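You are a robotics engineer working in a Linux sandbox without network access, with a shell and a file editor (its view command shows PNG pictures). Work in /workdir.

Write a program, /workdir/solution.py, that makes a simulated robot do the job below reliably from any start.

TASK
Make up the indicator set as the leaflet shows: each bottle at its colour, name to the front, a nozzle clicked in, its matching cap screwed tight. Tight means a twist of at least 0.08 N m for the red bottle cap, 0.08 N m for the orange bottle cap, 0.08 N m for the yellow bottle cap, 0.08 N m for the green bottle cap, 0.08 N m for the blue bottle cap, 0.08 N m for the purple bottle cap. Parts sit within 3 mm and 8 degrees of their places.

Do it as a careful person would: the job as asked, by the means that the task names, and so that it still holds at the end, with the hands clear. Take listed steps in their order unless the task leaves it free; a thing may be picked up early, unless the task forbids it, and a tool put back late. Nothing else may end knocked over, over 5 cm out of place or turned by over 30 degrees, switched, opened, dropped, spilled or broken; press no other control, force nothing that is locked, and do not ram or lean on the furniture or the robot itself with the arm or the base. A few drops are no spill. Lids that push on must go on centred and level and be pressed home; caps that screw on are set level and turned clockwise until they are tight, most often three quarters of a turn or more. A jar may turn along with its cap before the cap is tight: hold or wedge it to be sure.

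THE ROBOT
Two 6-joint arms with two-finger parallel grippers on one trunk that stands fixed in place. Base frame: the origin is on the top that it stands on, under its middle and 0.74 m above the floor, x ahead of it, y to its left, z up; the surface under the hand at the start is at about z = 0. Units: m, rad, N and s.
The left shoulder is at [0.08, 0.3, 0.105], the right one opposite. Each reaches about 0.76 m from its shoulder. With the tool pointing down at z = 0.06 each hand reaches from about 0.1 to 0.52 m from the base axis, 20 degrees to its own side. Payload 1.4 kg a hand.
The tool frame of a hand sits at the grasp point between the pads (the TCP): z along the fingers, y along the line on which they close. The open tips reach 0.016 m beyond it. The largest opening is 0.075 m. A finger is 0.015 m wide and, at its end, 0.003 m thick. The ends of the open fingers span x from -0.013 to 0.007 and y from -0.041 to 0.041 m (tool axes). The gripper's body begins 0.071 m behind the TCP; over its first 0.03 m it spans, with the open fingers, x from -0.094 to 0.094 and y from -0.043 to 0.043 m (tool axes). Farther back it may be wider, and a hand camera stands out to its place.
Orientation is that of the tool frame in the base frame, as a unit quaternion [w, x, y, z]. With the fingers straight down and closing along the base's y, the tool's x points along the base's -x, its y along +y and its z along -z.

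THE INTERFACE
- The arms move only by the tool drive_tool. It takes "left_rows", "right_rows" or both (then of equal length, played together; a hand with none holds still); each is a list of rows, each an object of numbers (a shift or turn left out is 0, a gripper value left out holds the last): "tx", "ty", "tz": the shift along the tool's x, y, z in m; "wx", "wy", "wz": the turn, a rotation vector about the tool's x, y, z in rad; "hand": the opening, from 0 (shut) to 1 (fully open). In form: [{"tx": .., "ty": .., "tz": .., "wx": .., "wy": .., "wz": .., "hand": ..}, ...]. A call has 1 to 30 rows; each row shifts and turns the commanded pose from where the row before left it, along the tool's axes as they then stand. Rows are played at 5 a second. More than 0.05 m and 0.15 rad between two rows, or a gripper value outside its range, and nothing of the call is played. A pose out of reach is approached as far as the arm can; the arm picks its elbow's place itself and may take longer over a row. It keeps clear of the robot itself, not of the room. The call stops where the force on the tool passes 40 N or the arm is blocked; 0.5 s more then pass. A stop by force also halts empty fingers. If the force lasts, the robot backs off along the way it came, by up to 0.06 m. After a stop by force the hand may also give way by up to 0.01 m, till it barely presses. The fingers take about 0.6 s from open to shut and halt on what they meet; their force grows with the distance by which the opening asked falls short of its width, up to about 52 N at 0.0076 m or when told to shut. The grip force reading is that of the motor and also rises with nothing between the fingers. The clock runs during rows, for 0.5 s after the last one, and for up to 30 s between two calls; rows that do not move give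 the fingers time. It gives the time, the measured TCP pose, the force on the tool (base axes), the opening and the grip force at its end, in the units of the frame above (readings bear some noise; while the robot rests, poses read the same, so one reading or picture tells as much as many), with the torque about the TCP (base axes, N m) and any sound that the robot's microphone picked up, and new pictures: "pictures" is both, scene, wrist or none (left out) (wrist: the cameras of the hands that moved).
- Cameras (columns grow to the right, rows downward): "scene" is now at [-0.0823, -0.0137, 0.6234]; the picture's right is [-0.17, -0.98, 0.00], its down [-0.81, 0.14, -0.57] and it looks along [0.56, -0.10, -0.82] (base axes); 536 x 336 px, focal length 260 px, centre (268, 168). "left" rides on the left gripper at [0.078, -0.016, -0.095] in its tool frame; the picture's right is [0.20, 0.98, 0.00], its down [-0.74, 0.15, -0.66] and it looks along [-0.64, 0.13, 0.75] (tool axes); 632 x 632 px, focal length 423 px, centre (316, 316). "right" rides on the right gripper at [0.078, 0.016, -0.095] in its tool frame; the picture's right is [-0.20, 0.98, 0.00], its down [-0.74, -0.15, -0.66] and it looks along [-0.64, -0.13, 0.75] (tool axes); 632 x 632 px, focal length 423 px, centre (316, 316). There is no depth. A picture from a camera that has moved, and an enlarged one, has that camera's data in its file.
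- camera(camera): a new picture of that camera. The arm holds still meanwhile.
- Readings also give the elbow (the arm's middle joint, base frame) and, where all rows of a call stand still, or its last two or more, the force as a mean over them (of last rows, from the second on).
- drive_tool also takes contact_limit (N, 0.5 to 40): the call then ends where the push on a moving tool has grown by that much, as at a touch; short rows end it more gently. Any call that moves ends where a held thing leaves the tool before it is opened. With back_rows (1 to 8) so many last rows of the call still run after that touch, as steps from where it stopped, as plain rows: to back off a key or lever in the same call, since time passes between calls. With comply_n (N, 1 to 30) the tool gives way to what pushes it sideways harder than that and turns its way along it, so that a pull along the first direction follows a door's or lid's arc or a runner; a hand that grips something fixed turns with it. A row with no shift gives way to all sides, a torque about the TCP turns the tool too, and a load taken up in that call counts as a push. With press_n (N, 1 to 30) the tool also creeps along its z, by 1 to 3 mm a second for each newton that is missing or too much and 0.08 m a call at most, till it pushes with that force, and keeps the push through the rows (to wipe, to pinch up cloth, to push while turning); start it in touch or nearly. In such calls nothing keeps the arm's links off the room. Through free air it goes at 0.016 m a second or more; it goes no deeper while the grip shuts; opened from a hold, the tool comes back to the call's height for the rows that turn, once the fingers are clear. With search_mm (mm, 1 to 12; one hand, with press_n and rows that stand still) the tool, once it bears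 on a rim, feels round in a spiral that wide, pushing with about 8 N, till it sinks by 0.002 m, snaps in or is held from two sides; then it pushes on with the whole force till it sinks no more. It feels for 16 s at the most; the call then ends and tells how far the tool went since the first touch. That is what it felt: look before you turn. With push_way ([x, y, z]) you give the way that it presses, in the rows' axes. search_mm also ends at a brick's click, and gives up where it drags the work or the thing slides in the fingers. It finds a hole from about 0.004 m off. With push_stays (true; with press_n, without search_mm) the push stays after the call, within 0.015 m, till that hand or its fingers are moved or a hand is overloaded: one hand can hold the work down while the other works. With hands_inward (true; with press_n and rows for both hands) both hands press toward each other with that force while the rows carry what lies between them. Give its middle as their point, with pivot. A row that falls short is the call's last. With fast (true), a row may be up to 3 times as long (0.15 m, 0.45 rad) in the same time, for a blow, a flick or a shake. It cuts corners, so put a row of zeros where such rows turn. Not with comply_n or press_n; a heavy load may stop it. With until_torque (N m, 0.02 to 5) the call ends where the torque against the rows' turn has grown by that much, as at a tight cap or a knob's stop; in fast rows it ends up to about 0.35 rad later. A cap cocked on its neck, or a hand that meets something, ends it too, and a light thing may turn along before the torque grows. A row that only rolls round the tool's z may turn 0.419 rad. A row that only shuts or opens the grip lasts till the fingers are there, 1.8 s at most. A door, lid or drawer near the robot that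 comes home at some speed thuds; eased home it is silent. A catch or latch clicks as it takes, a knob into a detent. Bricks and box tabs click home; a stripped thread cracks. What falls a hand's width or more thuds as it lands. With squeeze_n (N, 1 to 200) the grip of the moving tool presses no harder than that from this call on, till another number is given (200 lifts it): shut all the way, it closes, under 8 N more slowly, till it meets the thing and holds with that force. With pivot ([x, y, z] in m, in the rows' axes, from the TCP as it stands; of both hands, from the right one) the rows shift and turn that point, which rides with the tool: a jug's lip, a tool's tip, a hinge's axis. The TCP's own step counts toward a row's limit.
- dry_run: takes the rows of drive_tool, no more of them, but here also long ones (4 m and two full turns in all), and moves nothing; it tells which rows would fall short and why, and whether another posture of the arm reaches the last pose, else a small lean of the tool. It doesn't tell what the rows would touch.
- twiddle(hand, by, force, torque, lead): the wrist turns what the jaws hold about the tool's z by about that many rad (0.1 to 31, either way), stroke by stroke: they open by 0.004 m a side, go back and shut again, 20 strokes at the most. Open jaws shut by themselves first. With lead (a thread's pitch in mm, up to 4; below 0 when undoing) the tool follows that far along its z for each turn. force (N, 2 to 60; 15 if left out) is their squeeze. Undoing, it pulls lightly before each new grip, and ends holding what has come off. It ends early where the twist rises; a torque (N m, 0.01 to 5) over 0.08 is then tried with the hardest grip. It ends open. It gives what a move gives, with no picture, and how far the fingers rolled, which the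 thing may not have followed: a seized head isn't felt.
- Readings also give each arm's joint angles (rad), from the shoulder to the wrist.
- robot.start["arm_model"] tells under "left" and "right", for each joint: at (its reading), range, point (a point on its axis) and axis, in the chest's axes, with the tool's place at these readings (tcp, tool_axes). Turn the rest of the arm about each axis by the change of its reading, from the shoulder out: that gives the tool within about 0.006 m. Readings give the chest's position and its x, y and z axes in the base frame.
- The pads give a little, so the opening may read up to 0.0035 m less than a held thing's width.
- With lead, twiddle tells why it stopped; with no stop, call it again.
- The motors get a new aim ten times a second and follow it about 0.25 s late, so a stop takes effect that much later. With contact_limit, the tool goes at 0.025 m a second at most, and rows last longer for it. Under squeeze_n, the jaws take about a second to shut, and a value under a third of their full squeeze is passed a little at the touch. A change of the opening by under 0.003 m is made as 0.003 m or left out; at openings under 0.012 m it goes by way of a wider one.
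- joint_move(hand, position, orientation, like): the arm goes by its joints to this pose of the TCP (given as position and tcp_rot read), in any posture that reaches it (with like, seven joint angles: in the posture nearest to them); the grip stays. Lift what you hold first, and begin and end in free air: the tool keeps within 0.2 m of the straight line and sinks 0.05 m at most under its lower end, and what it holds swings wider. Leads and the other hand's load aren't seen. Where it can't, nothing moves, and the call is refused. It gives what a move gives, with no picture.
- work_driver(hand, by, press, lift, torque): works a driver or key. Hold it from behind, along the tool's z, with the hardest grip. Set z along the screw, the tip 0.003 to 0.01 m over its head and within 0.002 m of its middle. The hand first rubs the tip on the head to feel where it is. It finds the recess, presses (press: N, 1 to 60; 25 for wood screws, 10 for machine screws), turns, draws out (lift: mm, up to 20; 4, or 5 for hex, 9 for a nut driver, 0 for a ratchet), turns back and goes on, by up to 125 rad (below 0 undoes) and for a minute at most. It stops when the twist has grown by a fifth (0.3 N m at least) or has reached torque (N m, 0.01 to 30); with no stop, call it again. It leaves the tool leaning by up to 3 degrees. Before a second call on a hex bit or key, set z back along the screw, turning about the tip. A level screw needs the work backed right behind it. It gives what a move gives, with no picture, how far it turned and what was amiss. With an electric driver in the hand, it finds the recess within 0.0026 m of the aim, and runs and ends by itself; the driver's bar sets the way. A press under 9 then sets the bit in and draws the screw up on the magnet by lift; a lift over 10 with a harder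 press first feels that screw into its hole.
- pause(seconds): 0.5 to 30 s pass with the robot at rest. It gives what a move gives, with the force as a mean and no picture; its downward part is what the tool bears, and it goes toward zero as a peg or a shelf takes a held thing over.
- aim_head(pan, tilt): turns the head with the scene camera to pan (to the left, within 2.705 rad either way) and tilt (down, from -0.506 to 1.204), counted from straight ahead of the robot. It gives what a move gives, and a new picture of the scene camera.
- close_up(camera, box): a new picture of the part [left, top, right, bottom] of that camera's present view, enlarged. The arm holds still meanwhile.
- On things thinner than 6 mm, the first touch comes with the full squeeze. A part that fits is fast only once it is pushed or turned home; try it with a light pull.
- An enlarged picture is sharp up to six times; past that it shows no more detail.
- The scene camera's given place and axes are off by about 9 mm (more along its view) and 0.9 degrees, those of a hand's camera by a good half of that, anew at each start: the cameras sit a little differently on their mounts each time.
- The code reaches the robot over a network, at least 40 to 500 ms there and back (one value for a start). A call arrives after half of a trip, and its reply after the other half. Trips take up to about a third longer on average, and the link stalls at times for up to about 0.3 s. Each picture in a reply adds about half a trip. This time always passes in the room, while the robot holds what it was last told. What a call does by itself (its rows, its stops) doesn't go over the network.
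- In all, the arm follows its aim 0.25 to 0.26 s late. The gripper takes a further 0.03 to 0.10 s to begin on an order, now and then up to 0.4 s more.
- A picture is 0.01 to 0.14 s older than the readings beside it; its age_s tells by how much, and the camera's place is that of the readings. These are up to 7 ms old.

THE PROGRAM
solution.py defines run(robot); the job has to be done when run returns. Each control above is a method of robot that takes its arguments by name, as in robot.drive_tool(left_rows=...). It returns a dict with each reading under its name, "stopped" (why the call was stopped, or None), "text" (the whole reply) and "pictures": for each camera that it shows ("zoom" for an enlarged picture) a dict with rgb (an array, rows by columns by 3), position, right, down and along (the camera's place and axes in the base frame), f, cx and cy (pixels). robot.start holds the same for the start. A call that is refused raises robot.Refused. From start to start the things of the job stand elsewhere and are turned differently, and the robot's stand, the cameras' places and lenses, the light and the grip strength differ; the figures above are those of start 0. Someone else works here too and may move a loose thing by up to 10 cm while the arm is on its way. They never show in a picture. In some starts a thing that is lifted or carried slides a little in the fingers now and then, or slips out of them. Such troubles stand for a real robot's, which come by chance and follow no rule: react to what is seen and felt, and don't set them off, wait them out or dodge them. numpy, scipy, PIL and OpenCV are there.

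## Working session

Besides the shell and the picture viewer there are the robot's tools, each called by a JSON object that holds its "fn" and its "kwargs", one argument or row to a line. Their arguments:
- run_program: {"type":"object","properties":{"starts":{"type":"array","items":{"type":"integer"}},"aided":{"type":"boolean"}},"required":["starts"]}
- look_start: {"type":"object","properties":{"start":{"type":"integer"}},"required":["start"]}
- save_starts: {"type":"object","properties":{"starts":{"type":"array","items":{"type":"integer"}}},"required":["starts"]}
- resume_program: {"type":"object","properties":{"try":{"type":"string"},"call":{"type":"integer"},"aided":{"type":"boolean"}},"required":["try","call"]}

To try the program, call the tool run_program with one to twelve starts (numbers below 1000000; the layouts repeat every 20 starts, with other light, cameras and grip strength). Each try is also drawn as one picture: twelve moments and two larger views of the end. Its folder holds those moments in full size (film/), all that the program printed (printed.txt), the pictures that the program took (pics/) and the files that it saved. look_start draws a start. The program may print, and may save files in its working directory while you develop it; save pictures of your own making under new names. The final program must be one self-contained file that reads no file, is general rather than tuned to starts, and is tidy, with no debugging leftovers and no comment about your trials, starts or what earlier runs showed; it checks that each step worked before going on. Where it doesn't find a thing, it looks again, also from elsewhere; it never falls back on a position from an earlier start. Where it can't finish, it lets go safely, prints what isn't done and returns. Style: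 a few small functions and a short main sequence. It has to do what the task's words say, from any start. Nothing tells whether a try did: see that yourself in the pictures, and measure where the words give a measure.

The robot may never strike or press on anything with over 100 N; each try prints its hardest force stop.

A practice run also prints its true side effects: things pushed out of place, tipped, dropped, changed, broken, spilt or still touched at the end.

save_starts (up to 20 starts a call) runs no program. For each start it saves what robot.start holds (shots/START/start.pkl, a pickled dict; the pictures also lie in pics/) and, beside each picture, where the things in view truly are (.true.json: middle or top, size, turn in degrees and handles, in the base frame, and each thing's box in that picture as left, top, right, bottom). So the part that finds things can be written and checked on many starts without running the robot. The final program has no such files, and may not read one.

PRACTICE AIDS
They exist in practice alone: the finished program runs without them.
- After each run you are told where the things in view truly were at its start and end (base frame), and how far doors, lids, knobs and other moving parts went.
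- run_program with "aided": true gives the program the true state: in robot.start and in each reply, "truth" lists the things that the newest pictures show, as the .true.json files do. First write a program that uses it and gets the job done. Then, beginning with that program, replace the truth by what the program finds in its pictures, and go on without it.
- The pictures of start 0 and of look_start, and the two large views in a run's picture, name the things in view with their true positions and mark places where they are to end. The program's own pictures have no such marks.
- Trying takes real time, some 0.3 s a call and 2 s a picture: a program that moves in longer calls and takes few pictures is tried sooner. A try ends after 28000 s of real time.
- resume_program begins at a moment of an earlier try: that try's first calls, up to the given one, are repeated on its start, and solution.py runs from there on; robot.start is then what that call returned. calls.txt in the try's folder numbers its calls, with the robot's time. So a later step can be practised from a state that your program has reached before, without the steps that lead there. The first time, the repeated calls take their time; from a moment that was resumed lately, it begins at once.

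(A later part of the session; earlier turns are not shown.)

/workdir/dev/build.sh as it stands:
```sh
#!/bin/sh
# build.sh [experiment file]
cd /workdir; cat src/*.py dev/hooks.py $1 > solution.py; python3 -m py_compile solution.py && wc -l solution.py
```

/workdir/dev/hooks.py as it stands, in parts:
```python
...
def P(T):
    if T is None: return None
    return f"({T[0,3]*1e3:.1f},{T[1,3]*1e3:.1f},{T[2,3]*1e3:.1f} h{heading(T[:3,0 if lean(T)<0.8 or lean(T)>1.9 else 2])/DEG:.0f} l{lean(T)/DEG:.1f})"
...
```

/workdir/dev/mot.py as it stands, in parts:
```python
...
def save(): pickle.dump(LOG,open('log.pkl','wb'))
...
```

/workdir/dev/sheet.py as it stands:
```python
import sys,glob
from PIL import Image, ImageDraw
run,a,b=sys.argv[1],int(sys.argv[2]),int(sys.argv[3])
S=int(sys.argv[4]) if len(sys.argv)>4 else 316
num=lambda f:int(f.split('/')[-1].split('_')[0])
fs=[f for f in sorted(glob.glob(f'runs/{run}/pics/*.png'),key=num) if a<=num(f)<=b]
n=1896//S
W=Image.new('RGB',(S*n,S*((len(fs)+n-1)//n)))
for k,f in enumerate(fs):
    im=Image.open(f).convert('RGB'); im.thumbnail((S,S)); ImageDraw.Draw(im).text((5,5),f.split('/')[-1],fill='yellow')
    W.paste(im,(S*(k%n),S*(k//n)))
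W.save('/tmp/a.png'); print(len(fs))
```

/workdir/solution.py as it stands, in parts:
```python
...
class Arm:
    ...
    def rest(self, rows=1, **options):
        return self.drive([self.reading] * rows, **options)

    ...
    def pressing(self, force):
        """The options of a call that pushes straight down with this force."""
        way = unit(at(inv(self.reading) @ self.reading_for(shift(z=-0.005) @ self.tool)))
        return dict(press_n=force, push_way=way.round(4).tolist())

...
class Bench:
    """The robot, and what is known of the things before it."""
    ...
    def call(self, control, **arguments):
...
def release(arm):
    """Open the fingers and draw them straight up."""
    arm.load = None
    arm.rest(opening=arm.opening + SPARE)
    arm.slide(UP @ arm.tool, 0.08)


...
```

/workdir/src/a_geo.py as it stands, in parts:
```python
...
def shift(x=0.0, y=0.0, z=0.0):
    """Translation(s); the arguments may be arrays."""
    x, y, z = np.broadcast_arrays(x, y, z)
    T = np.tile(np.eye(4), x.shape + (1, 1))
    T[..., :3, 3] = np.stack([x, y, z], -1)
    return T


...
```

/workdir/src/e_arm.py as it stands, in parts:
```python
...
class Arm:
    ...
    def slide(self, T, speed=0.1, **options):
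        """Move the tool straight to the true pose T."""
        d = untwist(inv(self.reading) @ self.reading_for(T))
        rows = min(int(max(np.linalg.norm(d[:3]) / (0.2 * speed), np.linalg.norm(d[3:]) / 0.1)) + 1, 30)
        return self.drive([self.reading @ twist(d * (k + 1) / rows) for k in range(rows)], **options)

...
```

View /tmp/a.png

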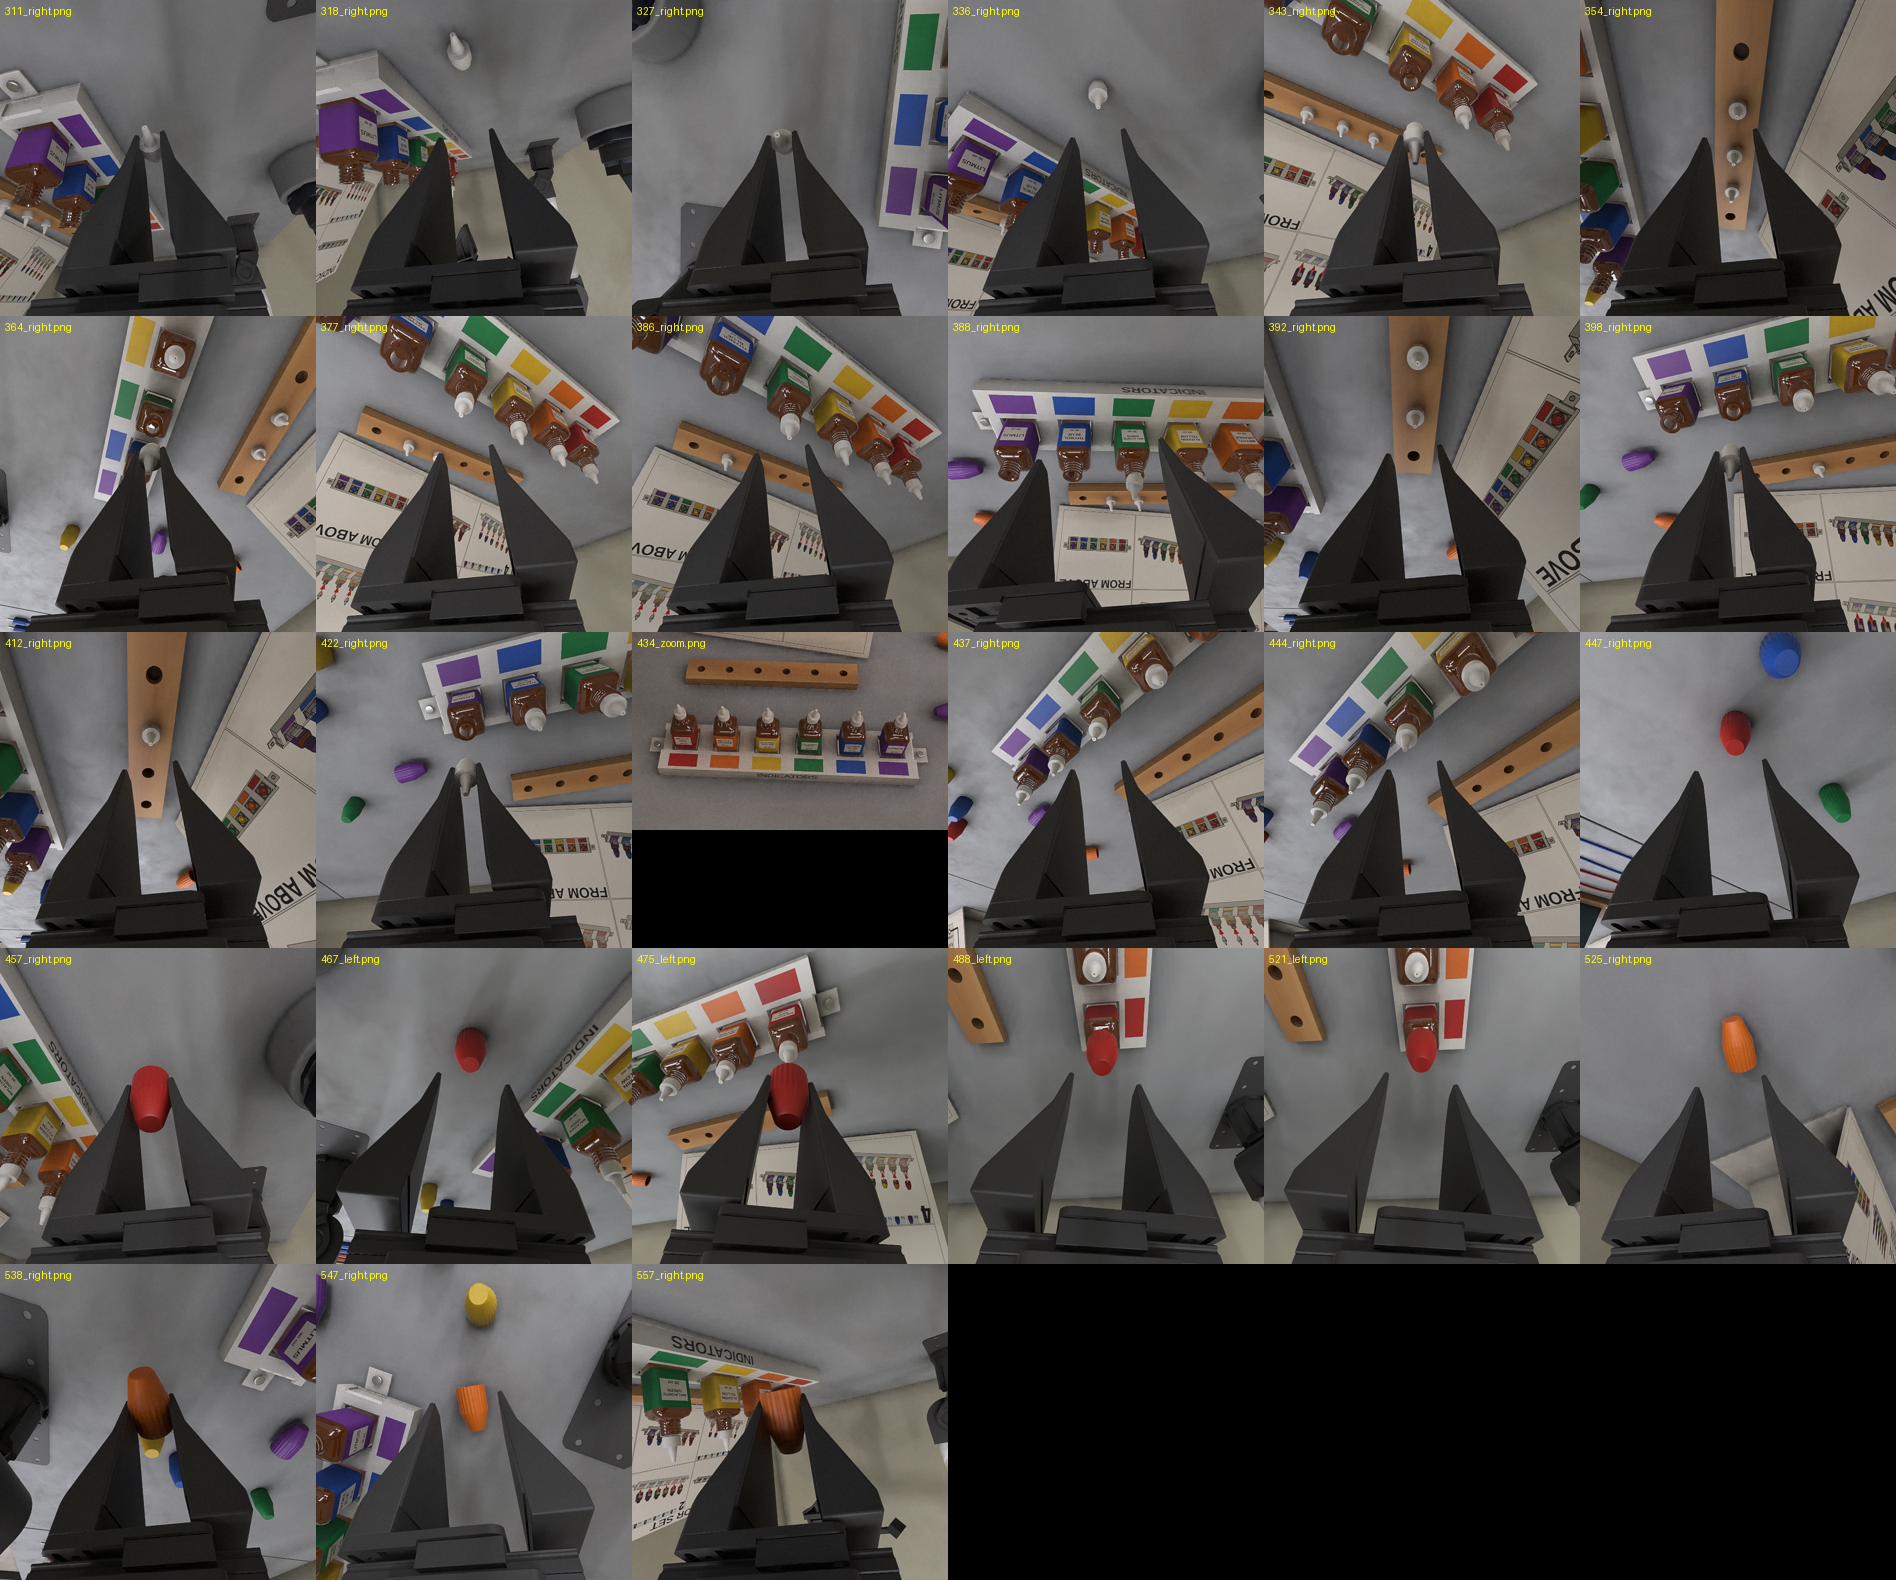

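```bash
cd /workdir && grep close_up runs/033_start105/calls.txt; sed -n 325,420p runs/033_start105/calls.txt | awk '{printf "%s:%s ", $1,$2}'; echo; cat dev/hooks.py
```

```text
7 8.2 s close_up
8 10.6 s close_up
9 13.2 s close_up
10 15.4 s close_up
11 17.8 s close_up
12 20.1 s close_up
43 80.2 s close_up
44 83.1 s close_up
45 84.9 s close_up
46 86.6 s close_up
47 87.9 s close_up
48 90.0 s close_up
196 355.6 s close_up
384 739.4 s close_up
325:622.9 326:623.9 327:625.3 328:628.9 329:629.7 330:633.4 331:634.3 332:635.1 333:635.9 334:637.3 335:655.0 336:656.0 337:657.4 338:658.2 339:660.2 340:661.0 341:666.9 342:668.1 343:668.9 344:673.3 345:674.2 346:675.9 347:677.7 348:680.4 349:681.2 350:684.3 351:685.2 352:686.0 353:686.8 354:687.7 355:688.6 356:689.4 357:691.3 358:697.5 359:698.5 360:699.9 361:703.1 362:703.9 363:706.4 364:709.4 365:710.2 366:711.1 367:711.9 368:712.7 369:714.1 370:716.0 371:718.6 372:719.5 373:722.6 374:723.5 375:724.3 376:725.3 377:726.1 378:727.0 379:728.8 380:734.9 381:735.9 382:737.5 383:739.3 384:739.4 385:742.1 386:742.9 387:744.2 388:747.4 389:748.9 390:766.1 391:767.3 392:768.7 393:769.5 394:772.8 395:773.8 396:774.6 397:776.2 398:780.0 399:780.8 400:781.6 401:783.2 402:784.9 403:787.9 404:789.9 405:790.7 406:792.8 407:795.7 408:797.6 409:798.6 410:800.0 411:802.8 412:804.0 413:806.8 414:807.8 415:808.7 416:814.0 417:814.8 418:815.6 419:817.3 420:818.9 


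# ================= development hooks (not in the final program)
import pickle as _pk, time as _tm, traceback as _tb, functools as _ft, re as _re, os as _os
np.set_printoptions(precision=4, suppress=True, linewidth=200)
_S = dict(n=0, clock=0, replies=[], f=None, t0=_tm.time(), depth=0, bench=None)
def L(*a):
    if _S['f'] is None: _S['f'] = open(_os.environ.get('LOGTO', 'log.txt'), 'w')
    print(f"[{_S['n']:4d} {_S['clock']:6.1f} {_tm.time()-_S['t0']:5.0f}]", ' ' * _S['depth'], *a, file=_S['f'], flush=True)
def P(T):
    if T is None: return None
    return f"({T[0,3]*1e3:.1f},{T[1,3]*1e3:.1f},{T[2,3]*1e3:.1f} h{heading(T[:3,0 if lean(T)<0.8 or lean(T)>1.9 else 2])/DEG:.0f} l{lean(T)/DEG:.1f})"
def D(A, B):
    "B relative to A, world axes"
    return f"[{' '.join(f'{v:.1f}' for v in (at(B)-at(A))*1e3)} | {' '.join(f'{v:.1f}' for v in untwist(B@inv(A))[3:]/DEG)}]"
_call = Bench.call
def _logged_call(self, control, **a):
    _S['bench'] = self; _S['n'] += 1
    r = _call(self, control, **a)
    _S['clock'] = r.get('clock', _S['clock'])
    _S['replies'].append((_S['n'], control, {k: v for k, v in a.items() if 'rows' not in k}, {**r, 'pictures': {c: {k: v for k, v in p.items() if k != 'rgb'} for c, p in r.get('pictures', {}).items()}}))
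    side = next((s for s in SIDE if s + '_rows' in a or a.get('hand') == s), None)
    opts = {k: v for k, v in a.items() if 'rows' not in k and k != 'push_way'}
    if side and (opts.keys() - {'pictures'} or r['stopped'] or 'sound' in r['text']):
        arm = self.arms[side == 'right']
        L('call', control, side, opts, 'tool', P(arm.tool), 'w%.1f' % (arm.opening * 1e3), 'F', r[side + '_ft_force'], 'g', r[side + '_grip_force'], 'stop:', (r['stopped'] or '')[:75],
          {k: v for k, v in r.items() if not k.startswith(('left', 'right', 'chest', 'head', 'stopped')) and k not in ('text', 'pictures', 'truth', 'clock', 'stopped')})
    return r
Bench.call = _logged_call
def _wrap(owner, name, before=None, after=None, nest=False):
    g = globals(); f = getattr(owner, name) if owner else g.get(name)
    if f is None: return
    @_ft.wraps(f)
    def w(*a, **k):
        b = before(*a, **k) if before else None
        _S['depth'] += nest
        try: r = f(*a, **k)
        except Failure as e:
            if nest: L('FAIL', name, e)
            raise
        finally: _S['depth'] -= nest
        if after: after(r, b, *a, **k)
        return r
    if owner: setattr(owner, name, w)
    else: g[name] = w
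_wrap(Arm, 'calibrate', lambda s, T, c: s.tool, lambda r, b, s, T, c: L('calib', s.side, len(s.sightings), 'jump', D(b, T), 'resid', D(inv(s.correction) @ T, T), 'sd', (np.sqrt(np.diag(c)) / [MM, MM, MM, DEG, DEG, DEG]).round(2)))
_wrap(Arm, 'settle', lambda s, T, t: (_S['n'], s.tool), lambda r, b, s, T, t: L('settle', _S['n'] - b[0], D(T, b[1]), '->', D(T, s.tool)))
_wrap(Arm, 'travel', lambda s, q, o=None: (_S['n'], _tm.process_time()), lambda r, b, s, q, o=None: L('travel', s.side, _S['n'] - b[0], (q / DEG).round(), D(forward(s.side, q), s.reading), 'cpu %.1f' % (_tm.process_time() - b[1])))
_wrap(Bench, 'observe', lambda s, v: ({t: t.pose for t in s.loose()}, _tm.process_time()), lambda r, b, s, v: L('observe', 'cpu %.1f' % (_tm.process_time() - b[1]), '; '.join(f"{t} {'NEW ' + P(t.pose) if b[0][t] is None else '%.1f' % (apart(b[0][t], t.pose) * 1e3)}" for t in r), 'LOST', [str(t) for t in b[0] if t.pose is None and b[0][t] is not None]))
_wrap(None, 'plan_carry', lambda *a, **k: _tm.process_time(), lambda r, b, bench, part, goal, detours=True: detours and L('plan', part, P(part.pose), part.faces.round(1), r.arm.side, 'cost %.2f' % r.cost, P(r.tool), 'spot', P(r.spot), 'cpu %.1f' % (_tm.process_time() - b)))
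_wrap(None, 'measure_hold', lambda arm, v: arm.load.pose, lambda r, b, arm, v: L('hold', (untwist(inv(arm.tool) @ arm.load.pose @ inv(b) @ arm.tool) / [MM, MM, MM, DEG, DEG, DEG]).round(1), 'foot', D(b, arm.load.pose), 'score %.2f shown %.2f' % (_S['fit'].score, _S['fit'].shown)))
_wrap(None, 'fit_mount', None, lambda r, b, side, *a: L('mount', side, D(nominal_mount(side), r.pose), round(r.score, 2)))
for _n in ('get_ready', 'rack_bottle', 'fit_nozzle', 'screw_cap', 'pick', 'put_down', 'survey', 'bring', 'release', 'lower', 'read_name', 'draw_clear', 'recover', 'check_bottles', 'press_home', 'feel_in', 'take_hold', 'set_in'):
    _wrap(None, _n, (lambda n: lambda *a, **k: L(n, *[str(x) for x in a if isinstance(x, (int, Thing))]) if n not in ('survey', 'read_name') else None)(_n), None, True)
_wrap(None, 'stroke', None, lambda r, b, arm, tools: L('stroke', len(tools), r, D(tools[r[0]], arm.tool)))
_fit = fit
def fit(*a, **k):
    _S['fit'] = r = _fit(*a, **k); return r
_wrap(None, 'rise_of', None, lambda r, b, bench, part, v: L('rise', part, r and round(r * 1e3, 1), D(part.pose, _S['fit'].pose), 'score %.2f shown %.2f' % (_S['fit'].score, _S['fit'].shown)))
_S['views'] = []
def _keep(view, bench, arm):
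    things = [bench.rack, bench.leaflet, bench.block] + bench.parts
    _S['views'].append(dict(n=_S['n'], cam=arm.side if arm else 'zoom' if _S['n'] else 'scene', pose=view.pose, f=view.f, centre=view.centre, open=np.packbits(view.open > 0.5), shape=view.open.shape,
                            tool=arm and arm.tool, opening=arm and arm.opening, load=arm and arm.load and things.index(arm.load), things=[dict(t.__dict__) for t in things]))
_wrap(Arm, 'look', None, lambda v, b, s, *a, **k: _keep(v, s.bench, s))
_wrap(Bench, 'head_view', None, lambda v, b, s, p: _keep(v, s, None))
def snapshot(bench, name):
    if _os.environ.get('LOGTO'): return
    things = [bench.rack, bench.leaflet, bench.block] + bench.bottles + bench.caps + bench.nozzles
    _pk.dump(dict(things=[t.__dict__ for t in things], head=bench.head_correction, scene=bench.overview, n=_S['n'],
                  arms=[{**{k: v for k, v in a.__dict__.items() if k != 'bench'}, 'load': a.load and things.index(a.load)} for a in bench.arms]), open(f'snap_{name}.pkl', 'wb'))
    L('SNAP', name)
def restore(robot, path):
    s = _pk.load(open(path, 'rb')); robot.start.setdefault('pictures', {})['scene'] = s['scene']; bench = Bench(robot)
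    things = [bench.rack, bench.leaflet, bench.block] + bench.parts
    for t, d in zip(things, s['things']): t.__dict__.update(d)
    for a, d in zip(bench.arms, s['arms']):
        a.__dict__.update(d); a.load = a.load and things[a.load]; a.take_readings(robot.start)
    bench.head_correction = s['head']; _S['n'] = s['n']
    return bench
for _n in ('get_ready', 'rack_bottle', 'fit_nozzle', 'screw_cap'):
    _wrap(None, _n, None, (lambda n: lambda r, b, bench, *a: snapshot(bench, f"{n}{''.join(str(x) for x in a if isinstance(x, int))}"))(_n))
_run = run
def run(robot):
    _S['start'] = {**robot.start, 'pictures': {c: {k: v for k, v in p.items() if k != 'rgb'} for c, p in robot.start.get('pictures', {}).items()}}
    try: globals().get('experiment', _run)(robot)
    except Exception: L(_tb.format_exc()); print(_tb.format_exc()[-200:])
    finally:
        _pk.dump((_S['start'], _S['replies']), open('replies.pkl', 'wb')); _pk.dump(_S['views'], open('views.pkl', 'wb')); L('END')
        print('calls', _S['n'], 'clock', _S['clock'], 'real', round(_tm.time() - _S['t0']), 'cpu', round(_tm.process_time()))
def restore_view(robot, run, n):
    import glob
    d = '/workdir/runs/' + run
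    snaps = [(_pk.load(open(f, 'rb'))['n'], f) for f in glob.glob(d + '/snap_*.pkl')]
    bench = restore(robot, max(s for s in snaps if s[0] <= n)[1])
    rec = next(r for r in _pk.load(open(d + '/views.pkl', 'rb')) if r['n'] == n)
    for t, dd in zip([bench.rack, bench.leaflet, bench.block] + bench.parts, rec['things']): t.__dict__.update(dd)
    arm = bench.arms[rec['cam'] == 'right']; arm.correction = np.eye(4); arm.correction = rec['tool'] @ inv(arm.tool)
    if rec['load']: arm.load = bench.things[rec['load']]; arm.hold = inv(arm.tool) @ arm.load.pose; arm.shut = True
    _S['n'] = n
    return bench, arm
_wrap(None, 'way_for_block', None, lambda r, b, bench, part, riders: r is not None and L('block way', part, P(r), P(bench.block.pose)))
```

```bash
cd /workdir && python3 - <<'E'
from PIL import Image
W=Image.new('RGB',(1896,1264))
for k,(n,b) in enumerate([('377_right',(200,60,400,260)),('386_right',(200,60,400,260)),('388_right',(270,200,470,400)),('437_right',(200,60,400,260)),('444_right',(180,80,380,280))]):
    W.paste(Image.open(f'runs/033_start105/pics/{n}.png').convert('RGB').crop(b).resize((632,632),Image.LANCZOS),(632*(k%3),632*(k//3)))
im=Image.open('runs/033_start105/pics/434_zoom.png').convert('RGB'); print(im.size)
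w,h=im.size
W.paste(im.crop((int(w*.35),int(h*.3),int(w*.8),int(h*.75))).resize((632,400),Image.LANCZOS),(1264,632))
W.save('/tmp/b.png')
E
```

```text
(536, 336)
```

View /tmp/b.png

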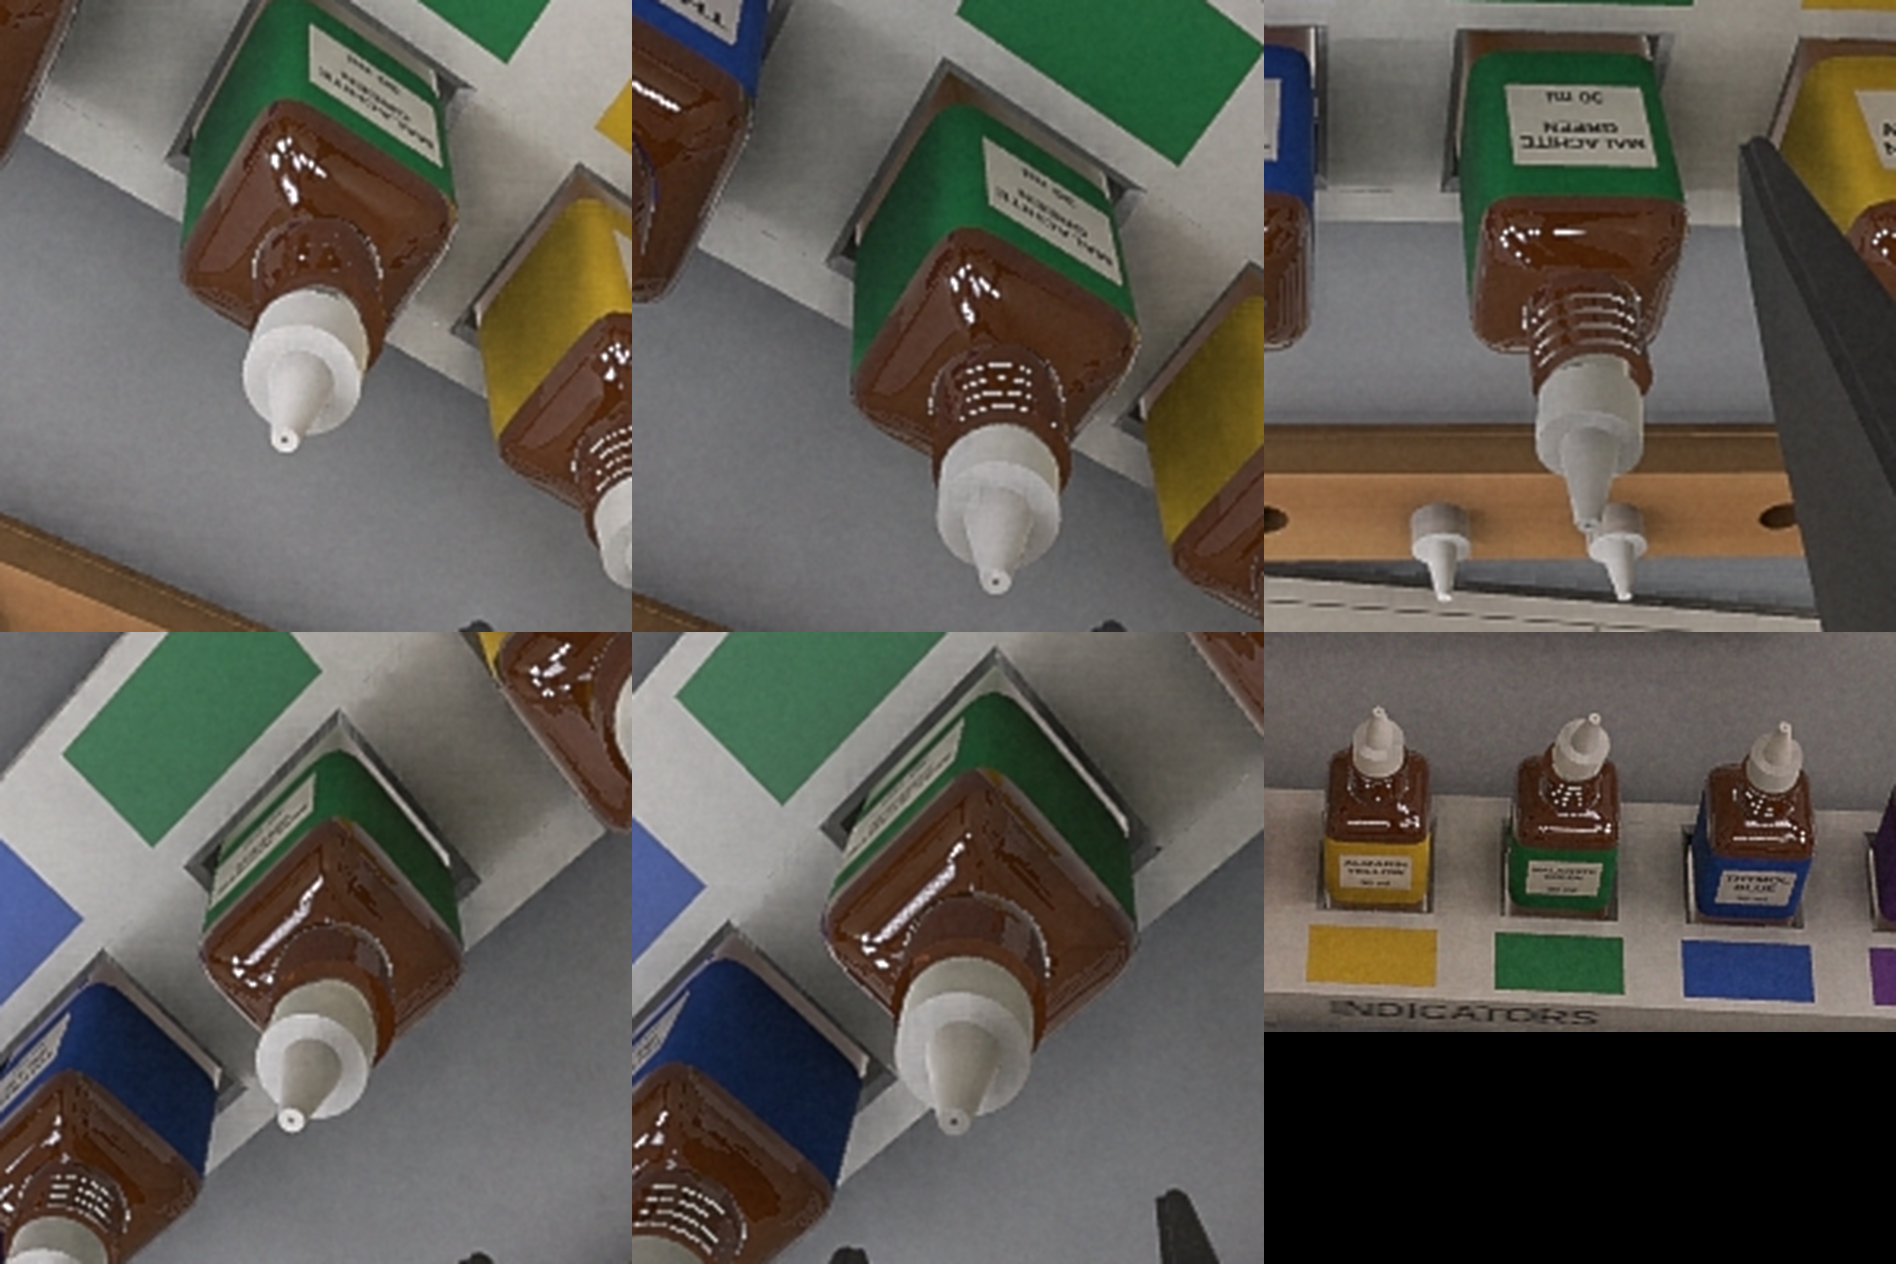

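```bash
cd /workdir && cp solution.py /tmp/final_v1.py && cat > /tmp/x1.py <<'E'
def experiment(robot):
    print(robot.start['text'][:900])
    robot.start.setdefault('pictures', {}).setdefault('scene', None)
    bench = Bench(robot); arm = bench.arms[1]
    def tr():
        r = bench.call('camera', camera='right')
        print([ (t) for t in r.get('truth', []) if 'nozzle' in str(t) and abs(t['middle'][1] + 0.041) < 0.01])
    print(P(arm.tool), arm.opening)
    try: tr()
    except Exception as e: print('tr', repr(e))
    for k in range(2):
        r = arm.rest(10, **arm.pressing(30))
        print(P(arm.tool), r.get('heard'), r['right_ft_force'], r['stopped'])
    try: tr()
    except Exception as e: print('tr', repr(e))
    release(arm)
E
sh dev/build.sh /tmp/x1.py; grep -n "pressing\|search_mm" runs/031_start80/log.txt | head -0
```

```text
1972 solution.py
```

{"fn": "resume_program", "kwargs": {
  "try": "033_start105",
  "call": 390,
  "aided": true
}}

```text
start 105: the program ran to its end; ended at 774 s after 6 calls; force stops 0; side effects: none; picture: runs/034_start105/film.png
truly, at the start (base frame, m): red dropper bottle middle [0.453, 0.331, 0.038], turned -72.0 degrees; orange dropper bottle middle [0.194, 0.173, 0.038], turned -63.0 degrees; yellow dropper bottle middle [0.303, 0.449, 0.038], turned -76.0 degrees; green dropper bottle middle [0.216, 0.347, 0.038], turned -49.0 degrees; blue dropper bottle middle [0.376, 0.157, 0.038], turned -85.0 degrees; purple dropper bottle middle [0.418, 0.236, 0.038], turned -66.0 degrees; red bottle cap middle [0.27, -0.391, 0.02], turned -61.0 degrees; orange bottle cap middle [0.496, -0.278, 0.013], turned -120.0 degrees; yellow bottle cap middle [0.205, -0.29, 0.02], turned -110.0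 degrees; green bottle cap middle [0.4, -0.37, 0.02], turned -82.0 degrees; blue bottle cap middle [0.252, -0.332, 0.02], turned -69.0 degrees; dropper nozzle middle [0.41, -0.168, 0.007], turned -123.0 degrees; purple bottle cap middle [0.353, -0.251, 0.013], turned 97.0 degrees; nozzle block middle [0.417, -0.017, 0.008], turned -89.0 degrees; leaflet middle [0.584, 0.053, 0.133], turned -99.0 degrees; blue test lead middle [0.25, -0.684, 0.003]
truly, at the end (base frame, m): red dropper bottle middle [0.28, 0.133, 0.043], turned -90.0 degrees; orange dropper bottle middle [0.28, 0.075, 0.043], turned -90.0 degrees; yellow dropper bottle middle [0.28, 0.017, 0.043], turned -90.0 degrees; green dropper bottle middle [0.28, -0.041, 0.043], turned -90.0 degrees; blue dropper bottle middle [0.28, -0.099, 0.043], turned -90.0 degrees; purple dropper bottle middle [0.28, -0.157, 0.043], turned -90.0 degrees; dropper nozzle middle [0.28, 0.133, 0.089], turned -90.0 degrees; dropper nozzle middle [0.28, 0.075, 0.089], turned -105.0 degrees; orange bottle cap middle [0.496, -0.278, 0.013], turned -120.0 degrees; dropper nozzle middle [0.28, -0.041, 0.09], turned -75.0 degrees; yellow bottle cap middle [0.205, -0.29, 0.02], turned -110.0 degrees; dropper nozzle middle [0.28, -0.157, 0.089], turned -15.0 degrees; green bottle cap middle [0.4, -0.37, 0.02], turned -82.0 degrees; dropper nozzle middle [0.28, -0.099, 0.089], turned -14.0 degrees; blue bottle cap middle [0.252, -0.332, 0.02], turned -69.0 degrees; dropper nozzle middle [0.28, 0.017, 0.088], turned -123.0 degrees
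clock: 766.1
left_position: [0.2982, 0.2995, 0.2006]
left_tcp_rot: [0.097, -0.001, 0.995, 0.003]
left_ft_force: [0.3, -0.4, 0.2]
left_mean force: [0.02, 0.03, -0.04]
left_ft_torque: [0.01, -0.02, -0.02]
left_gripper_width: 0.0296
left_grip_force: 0.0
left_joint angles: [0.005, -0.094, 0.0, 1.595, 1.447, 1.578, 0.007]
left_elbow: [0.0552, 0.3, 0.3681]
right_position: [0.279, -0.0379, 0.0981]
right_tcp_rot: [-0.023, 0.216, 0.975, 0.04]
right_ft_force: [-0.8, -1.1, 10.1]
right_mean force: [-0.33, -1.57, 9.4]
right_ft_torque: [-0.08, 0.04, 0.05]
right_gripper_width: 0.0137
right_grip_force: 30.6
right_joint angles: [0.716, 0.29, 0.0, 1.614, 1.201, 1.485, 1.152]
right_elbow: [0.132, -0.2381, 0.358]
right joints allow a turn about the tool's z of: [0.873, -3.316]
the right tool went since the first touch: [0.0014, -0.0015, -0.0035]
chest position: [-0.0001, -0.0001, 0.105]
chest axes: [[1.0, 0
(277.2,-40.4,95.8 h155 l175.4) 0.0137
tr KeyError('middle')
(274.2,-39.4,93.2 h156 l173.4) None [-1.5, -3.6, 26.2] None
(273.3,-40.0,89.4 h156 l173.0) None [-1.6, -4.0, 30.4] None
tr KeyError('middle')
calls 6 clock 774.3 real 624 cpu 1
```

```bash
cd /workdir && cat > /tmp/x1.py <<'E'
def experiment(robot):
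    print(robot.start['text'][880:1500], {k: v for k, v in robot.start.items() if not k.startswith(('left','right','chest','text','pictures','truth','arm_model'))})
    robot.start.setdefault('pictures', {}).setdefault('scene', None)
    bench = Bench(robot); arm = bench.arms[1]
    def tr():
        r = bench.call('camera', camera='right')
        for t in r.get('truth', []):
            if '-0.04' in str(t)[:120]: print(str(t)[:330])
    tr()
    arm.slide(shift(z=0.012) @ arm.tool, 0.02)
    print(P(arm.tool)); tr()
E
sh dev/build.sh /tmp/x1.py
```

```text
1967 solution.py
```

{"fn": "resume_program", "kwargs": {
  "try": "033_start105",
  "call": 390,
  "aided": true
}}

```text
start 105: the program ran to its end; ended at 768 s after 3 calls; force stops 0; side effects: dr nozzle is still touched; dr bottle green is still touched; picture: runs/035_start105/film.png
truly, at the start (base frame, m): red dropper bottle middle [0.453, 0.331, 0.038], turned -72.0 degrees; orange dropper bottle middle [0.194, 0.173, 0.038], turned -63.0 degrees; yellow dropper bottle middle [0.303, 0.449, 0.038], turned -76.0 degrees; green dropper bottle middle [0.216, 0.347, 0.038], turned -49.0 degrees; blue dropper bottle middle [0.376, 0.157, 0.038], turned -85.0 degrees; purple dropper bottle middle [0.418, 0.236, 0.038], turned -66.0 degrees; red bottle cap middle [0.27, -0.391, 0.02], turned -61.0 degrees; orange bottle cap middle [0.496, -0.278, 0.013], turned -120.0 degrees; yellow bottle cap middle [0.205, -0.29, 0.02], turned -110.0 degrees; green bottle cap middle [0.4, -0.37, 0.02], turned -82.0 degrees; blue bottle cap middle [0.252, -0.332, 0.02], turned -69.0 degrees; dropper nozzle middle [0.41, -0.168, 0.007], turned -123.0 degrees; purple bottle cap middle [0.353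, -0.251, 0.013], turned 97.0 degrees; nozzle block middle [0.417, -0.017, 0.008], turned -89.0 degrees; leaflet middle [0.584, 0.053, 0.133], turned -99.0 degrees; blue test lead middle [0.25, -0.684, 0.003]
truly, at the end (base frame, m): red dropper bottle middle [0.28, 0.133, 0.043], turned -90.0 degrees; orange dropper bottle middle [0.28, 0.075, 0.043], turned -90.0 degrees; yellow dropper bottle middle [0.28, 0.017, 0.043], turned -90.0 degrees; green dropper bottle middle [0.281, -0.041, 0.043], turned -90.0 degrees; blue dropper bottle middle [0.28, -0.099, 0.043], turned -90.0 degrees; purple dropper bottle middle [0.28, -0.157, 0.043], turned -90.0 degrees; dropper nozzle middle [0.28, 0.133, 0.089], turned -90.0 degrees; dropper nozzle middle [0.28, 0.075, 0.089], turned -105.0 degrees; orange bottle cap middle [0.496, -0.278, 0.013], turned -120.0 degrees; dropper nozzle middle [0.281, -0.042, 0.09], turned -74.0 degrees; yellow bottle cap middle [0.205, -0.29, 0.02], turned -110.0 degrees; dropper nozzle middle [0.28, -0.157, 0.089], turned -15.0 degrees; green bottle cap middle [0.4, -0.37, 0.02], turned -82.0 degrees; dropper nozzle middle [0.28, -0.099, 0.089], turned -14.0 degrees; blue bottle cap middle [0.252, -0.332, 0.02], turned -69.0 degrees; dropper nozzle middle [0.28, 0.017, 0.088], turned -123.0 degrees
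chest axes: [[1.0, 0.0, 0.0001], [0.0, 1.0, 0.0], [-0.0001, 0.0, 1.0]]
head pan, tilt: [0.056, 0.969] {'stopped': None, 'clock': 766.1, 'the right tool went since the first touch': [0.0014, -0.0015, -0.0035], 'head pan, tilt': [0.056, 0.969]}
{'name': 'green dropper bottle', 'centre': [0.281, -0.041, 0.043], 'size': [0.032, 0.032, 0.076], 'yaw': -90.0, 'tilt': 0, 'foot_top_z': [0.005, 0.081]}
{'name': 'dropper nozzle', 'centre': [0.281, -0.042, 0.09], 'size': [0.015, 0.015, 0.031], 'yaw': -74.0, 'tilt': 3, 'foot_top_z': [0.074, 0.106]}
(277.6,-39.6,96.6 h155 l175.7)
{'name': 'green dropper bottle', 'centre': [0.281, -0.041, 0.043], 'size': [0.032, 0.032, 0.076], 'yaw': -90.0, 'tilt': 1, 'foot_top_z': [0.005, 0.081]}
{'name': 'dropper nozzle', 'centre': [0.281, -0.042, 0.09], 'size': [0.015, 0.015, 0.031], 'yaw': -74.0, 'tilt': 3, 'foot_top_z': [0.074, 0.106]}
calls 3 clock 767.9 real 25 cpu 1
```

```bash
cd /workdir && cat > /tmp/x1.py <<'E'
def experiment(robot):
    robot.start.setdefault('pictures', {}).setdefault('scene', None)
    bench = Bench(robot); arm = bench.arms[1]
    def tr():
        r = bench.call('camera', camera='right')
        for t in r.get('truth', []):
            if '-0.04' in str(t)[:120] or '-0.03' in str(t)[:120]: print(str(t)[:330])
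    for k in range(3):
        r = arm.slide(shift(z=0.012) @ arm.tool, 0.02)
        print(P(arm.tool), r['right_ft_force'], r['stopped'], r.get('heard')); tr()
E
sh dev/build.sh /tmp/x1.py
```

```text
1966 solution.py
```

{"fn": "resume_program", "kwargs": {
  "try": "033_start105",
  "call": 390,
  "aided": true
}}

```text
start 105: the program ran to its end; ended at 771 s after 6 calls; force stops 0; side effects: dr nozzle is still touched; dr bottle green is still touched; picture: runs/036_start105/film.png
truly, at the start (base frame, m): red dropper bottle middle [0.453, 0.331, 0.038], turned -72.0 degrees; orange dropper bottle middle [0.194, 0.173, 0.038], turned -63.0 degrees; yellow dropper bottle middle [0.303, 0.449, 0.038], turned -76.0 degrees; green dropper bottle middle [0.216, 0.347, 0.038], turned -49.0 degrees; blue dropper bottle middle [0.376, 0.157, 0.038], turned -85.0 degrees; purple dropper bottle middle [0.418, 0.236, 0.038], turned -66.0 degrees; red bottle cap middle [0.27, -0.391, 0.02], turned -61.0 degrees; orange bottle cap middle [0.496, -0.278, 0.013], turned -120.0 degrees; yellow bottle cap middle [0.205, -0.29, 0.02], turned -110.0 degrees; green bottle cap middle [0.4, -0.37, 0.02], turned -82.0 degrees; blue bottle cap middle [0.252, -0.332, 0.02], turned -69.0 degrees; dropper nozzle middle [0.41, -0.168, 0.007], turned -123.0 degrees; purple bottle cap middle [0.353, -0.251, 0.013], turned 97.0 degrees; nozzle block middle [0.417, -0.017, 0.008], turned -89.0 degrees; leaflet middle [0.584, 0.053, 0.133], turned -99.0 degrees; blue test lead middle [0.25, -0.684, 0.003]
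truly, at the end (base frame, m): red dropper bottle middle [0.28, 0.133, 0.043], turned -90.0 degrees; orange dropper bottle middle [0.28, 0.075, 0.043], turned -90.0 degrees; yellow dropper bottle middle [0.28, 0.017, 0.043], turned -90.0 degrees; green dropper bottle middle [0.284, -0.043, 0.054], turned -90.0 degrees; blue dropper bottle middle [0.28, -0.099, 0.043], turned -90.0 degrees; purple dropper bottle middle [0.28, -0.157, 0.043], turned -90.0 degrees; dropper nozzle middle [0.28, 0.133, 0.089], turned -90.0 degrees; dropper nozzle middle [0.28, 0.075, 0.089], turned -105.0 degrees; orange bottle cap middle [0.496, -0.278, 0.013], turned -120.0 degrees; dropper nozzle middle [0.287, -0.044, 0.101], turned -74.0 degrees; yellow bottle cap middle [0.205, -0.29, 0.02], turned -110.0 degrees; dropper nozzle middle [0.28, -0.157, 0.089], turned -15.0 degrees; green bottle cap middle [0.4, -0.37, 0.02], turned -82.0 degrees; dropper nozzle middle [0.28, -0.099, 0.089], turned -14.0 degrees; blue bottle cap middle [0.252, -0.332, 0.02], turned -69.0 degrees; dropper nozzle middle [0.28, 0.017, 0.088], turned -123.0 degrees
(277.5,-39.6,96.6 h155 l175.7) [-2.0, -0.2, 5.6] None None
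{'name': 'green dropper bottle', 'centre': [0.281, -0.041, 0.043], 'size': [0.032, 0.032, 0.076], 'yaw': -90.0, 'tilt': 1, 'foot_top_z': [0.005, 0.081]}
{'name': 'dropper nozzle', 'centre': [0.281, -0.042, 0.09], 'size': [0.015, 0.015, 0.031], 'yaw': -74.0, 'tilt': 3, 'foot_top_z': [0.074, 0.106]}
(280.4,-40.8,97.8 h155 l177.0) [-0.9, 0.2, -0.2] None snap
{'name': 'green dropper bottle', 'centre': [0.282, -0.042, 0.044], 'size': [0.032, 0.032, 0.076], 'yaw': -90.0, 'tilt': 3, 'foot_top_z': [0.005, 0.083]}
{'name': 'dropper nozzle', 'centre': [0.284, -0.043, 0.091], 'size': [0.015, 0.015, 0.031], 'yaw': -74.0, 'tilt': 1, 'foot_top_z': [0.075, 0.106]}
(282.6,-41.9,108.4 h155 l177.9) [-1.8, -0.6, -1.4] None None
{'name': 'green dropper bottle', 'centre': [0.284, -0.043, 0.054], 'size': [0.032, 0.032, 0.076], 'yaw': -90.0, 'tilt': 6, 'foot_top_z': [0.014, 0.094]}
{'name': 'dropper nozzle', 'centre': [0.287, -0.044, 0.101], 'size': [0.015, 0.015, 0.031], 'yaw': -74.0, 'tilt': 1, 'foot_top_z': [0.086, 0.117]}
calls 6 clock 770.9 real 47 cpu 1
```

```bash
cd /workdir && for f in runs/02[0-9]_*/log.txt runs/03[01]_*/log.txt; do if grep -q "press_home" $f; then echo "== $f"; grep -A14 " press_home" $f | grep -v "FAIL" | grep "press_n\|rise\|heard" | cut -c1-330; fi; done 2>/dev/null | head -80; echo; grep -ho "'heard': '[^']*'" runs/0[23]*/log.txt | sort | uniq -c
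```

```text
== runs/025_start36/log.txt
[ 864 1647.3  2579]    call drive_tool right {'search_mm': 3, 'press_n': 30} tool (188.5,-260.7,99.6 h165 l160.0) w13.8 F [-2.8, -1.3, 9.8] g 32.3 stop:  {'the right tool went since the first touch': [0.0009, -0.0004, 0.0]}
[ 867 1650.9  2584]    rise nozzle 1.4 [0.1 0.3 1.4 | 0.1 -0.2 0.0] score 0.77 shown 1.00
== runs/029_start63/log.txt
[ 291  561.7   947]    call drive_tool right {'search_mm': 3, 'press_n': 30} tool (278.5,-7.7,99.2 h-134 l167.9) w14.0 F [-2.1, -3.1, 10.1] g 30.9 stop:  {'the right tool went since the first touch': [0.0, 0.0008, -0.001]}
[ 294  565.1   955]    rise nozzle 6.6 [-0.0 0.2 6.6 | -1.1 -0.2 -0.0] score 0.70 shown 1.00
[ 428  891.1  1550]    call drive_tool right {'search_mm': 3, 'press_n': 30} tool (277.3,-7.5,98.0 h-178 l169.3) w14.0 F [-2.4, -3.1, 11.2] g 35.4 stop:  {'the right tool went since the first touch': [-0.0004, -0.0001, -0.0025]}
[ 431  895.0  1558]    rise nozzle 5.3 [-0.1 -0.1 5.3 | -0.5 0.3 0.0] score 0.80 shown 1.00
[ 493 1029.6  1789]    call drive_tool right {'search_mm': 3, 'press_n': 30} tool (278.6,-7.7,99.3 h121 l176.9) w13.6 F [0.1, -0.2, 3.4] g 31.6 stop: stopped in row 2 (right hand): it sank and bears again, or is held from two {'the right tool went since the first touch': [-0.0008, -0.0007, -0.0019], 'heard': 'snap'}
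== runs/029_start68/log.txt

    145 'heard': 'snap'
      2 'heard': 'thud'
```

```bash
cd /workdir && python3 dev/sheet.py 033_start118 0 150 270
```

```text
63
```

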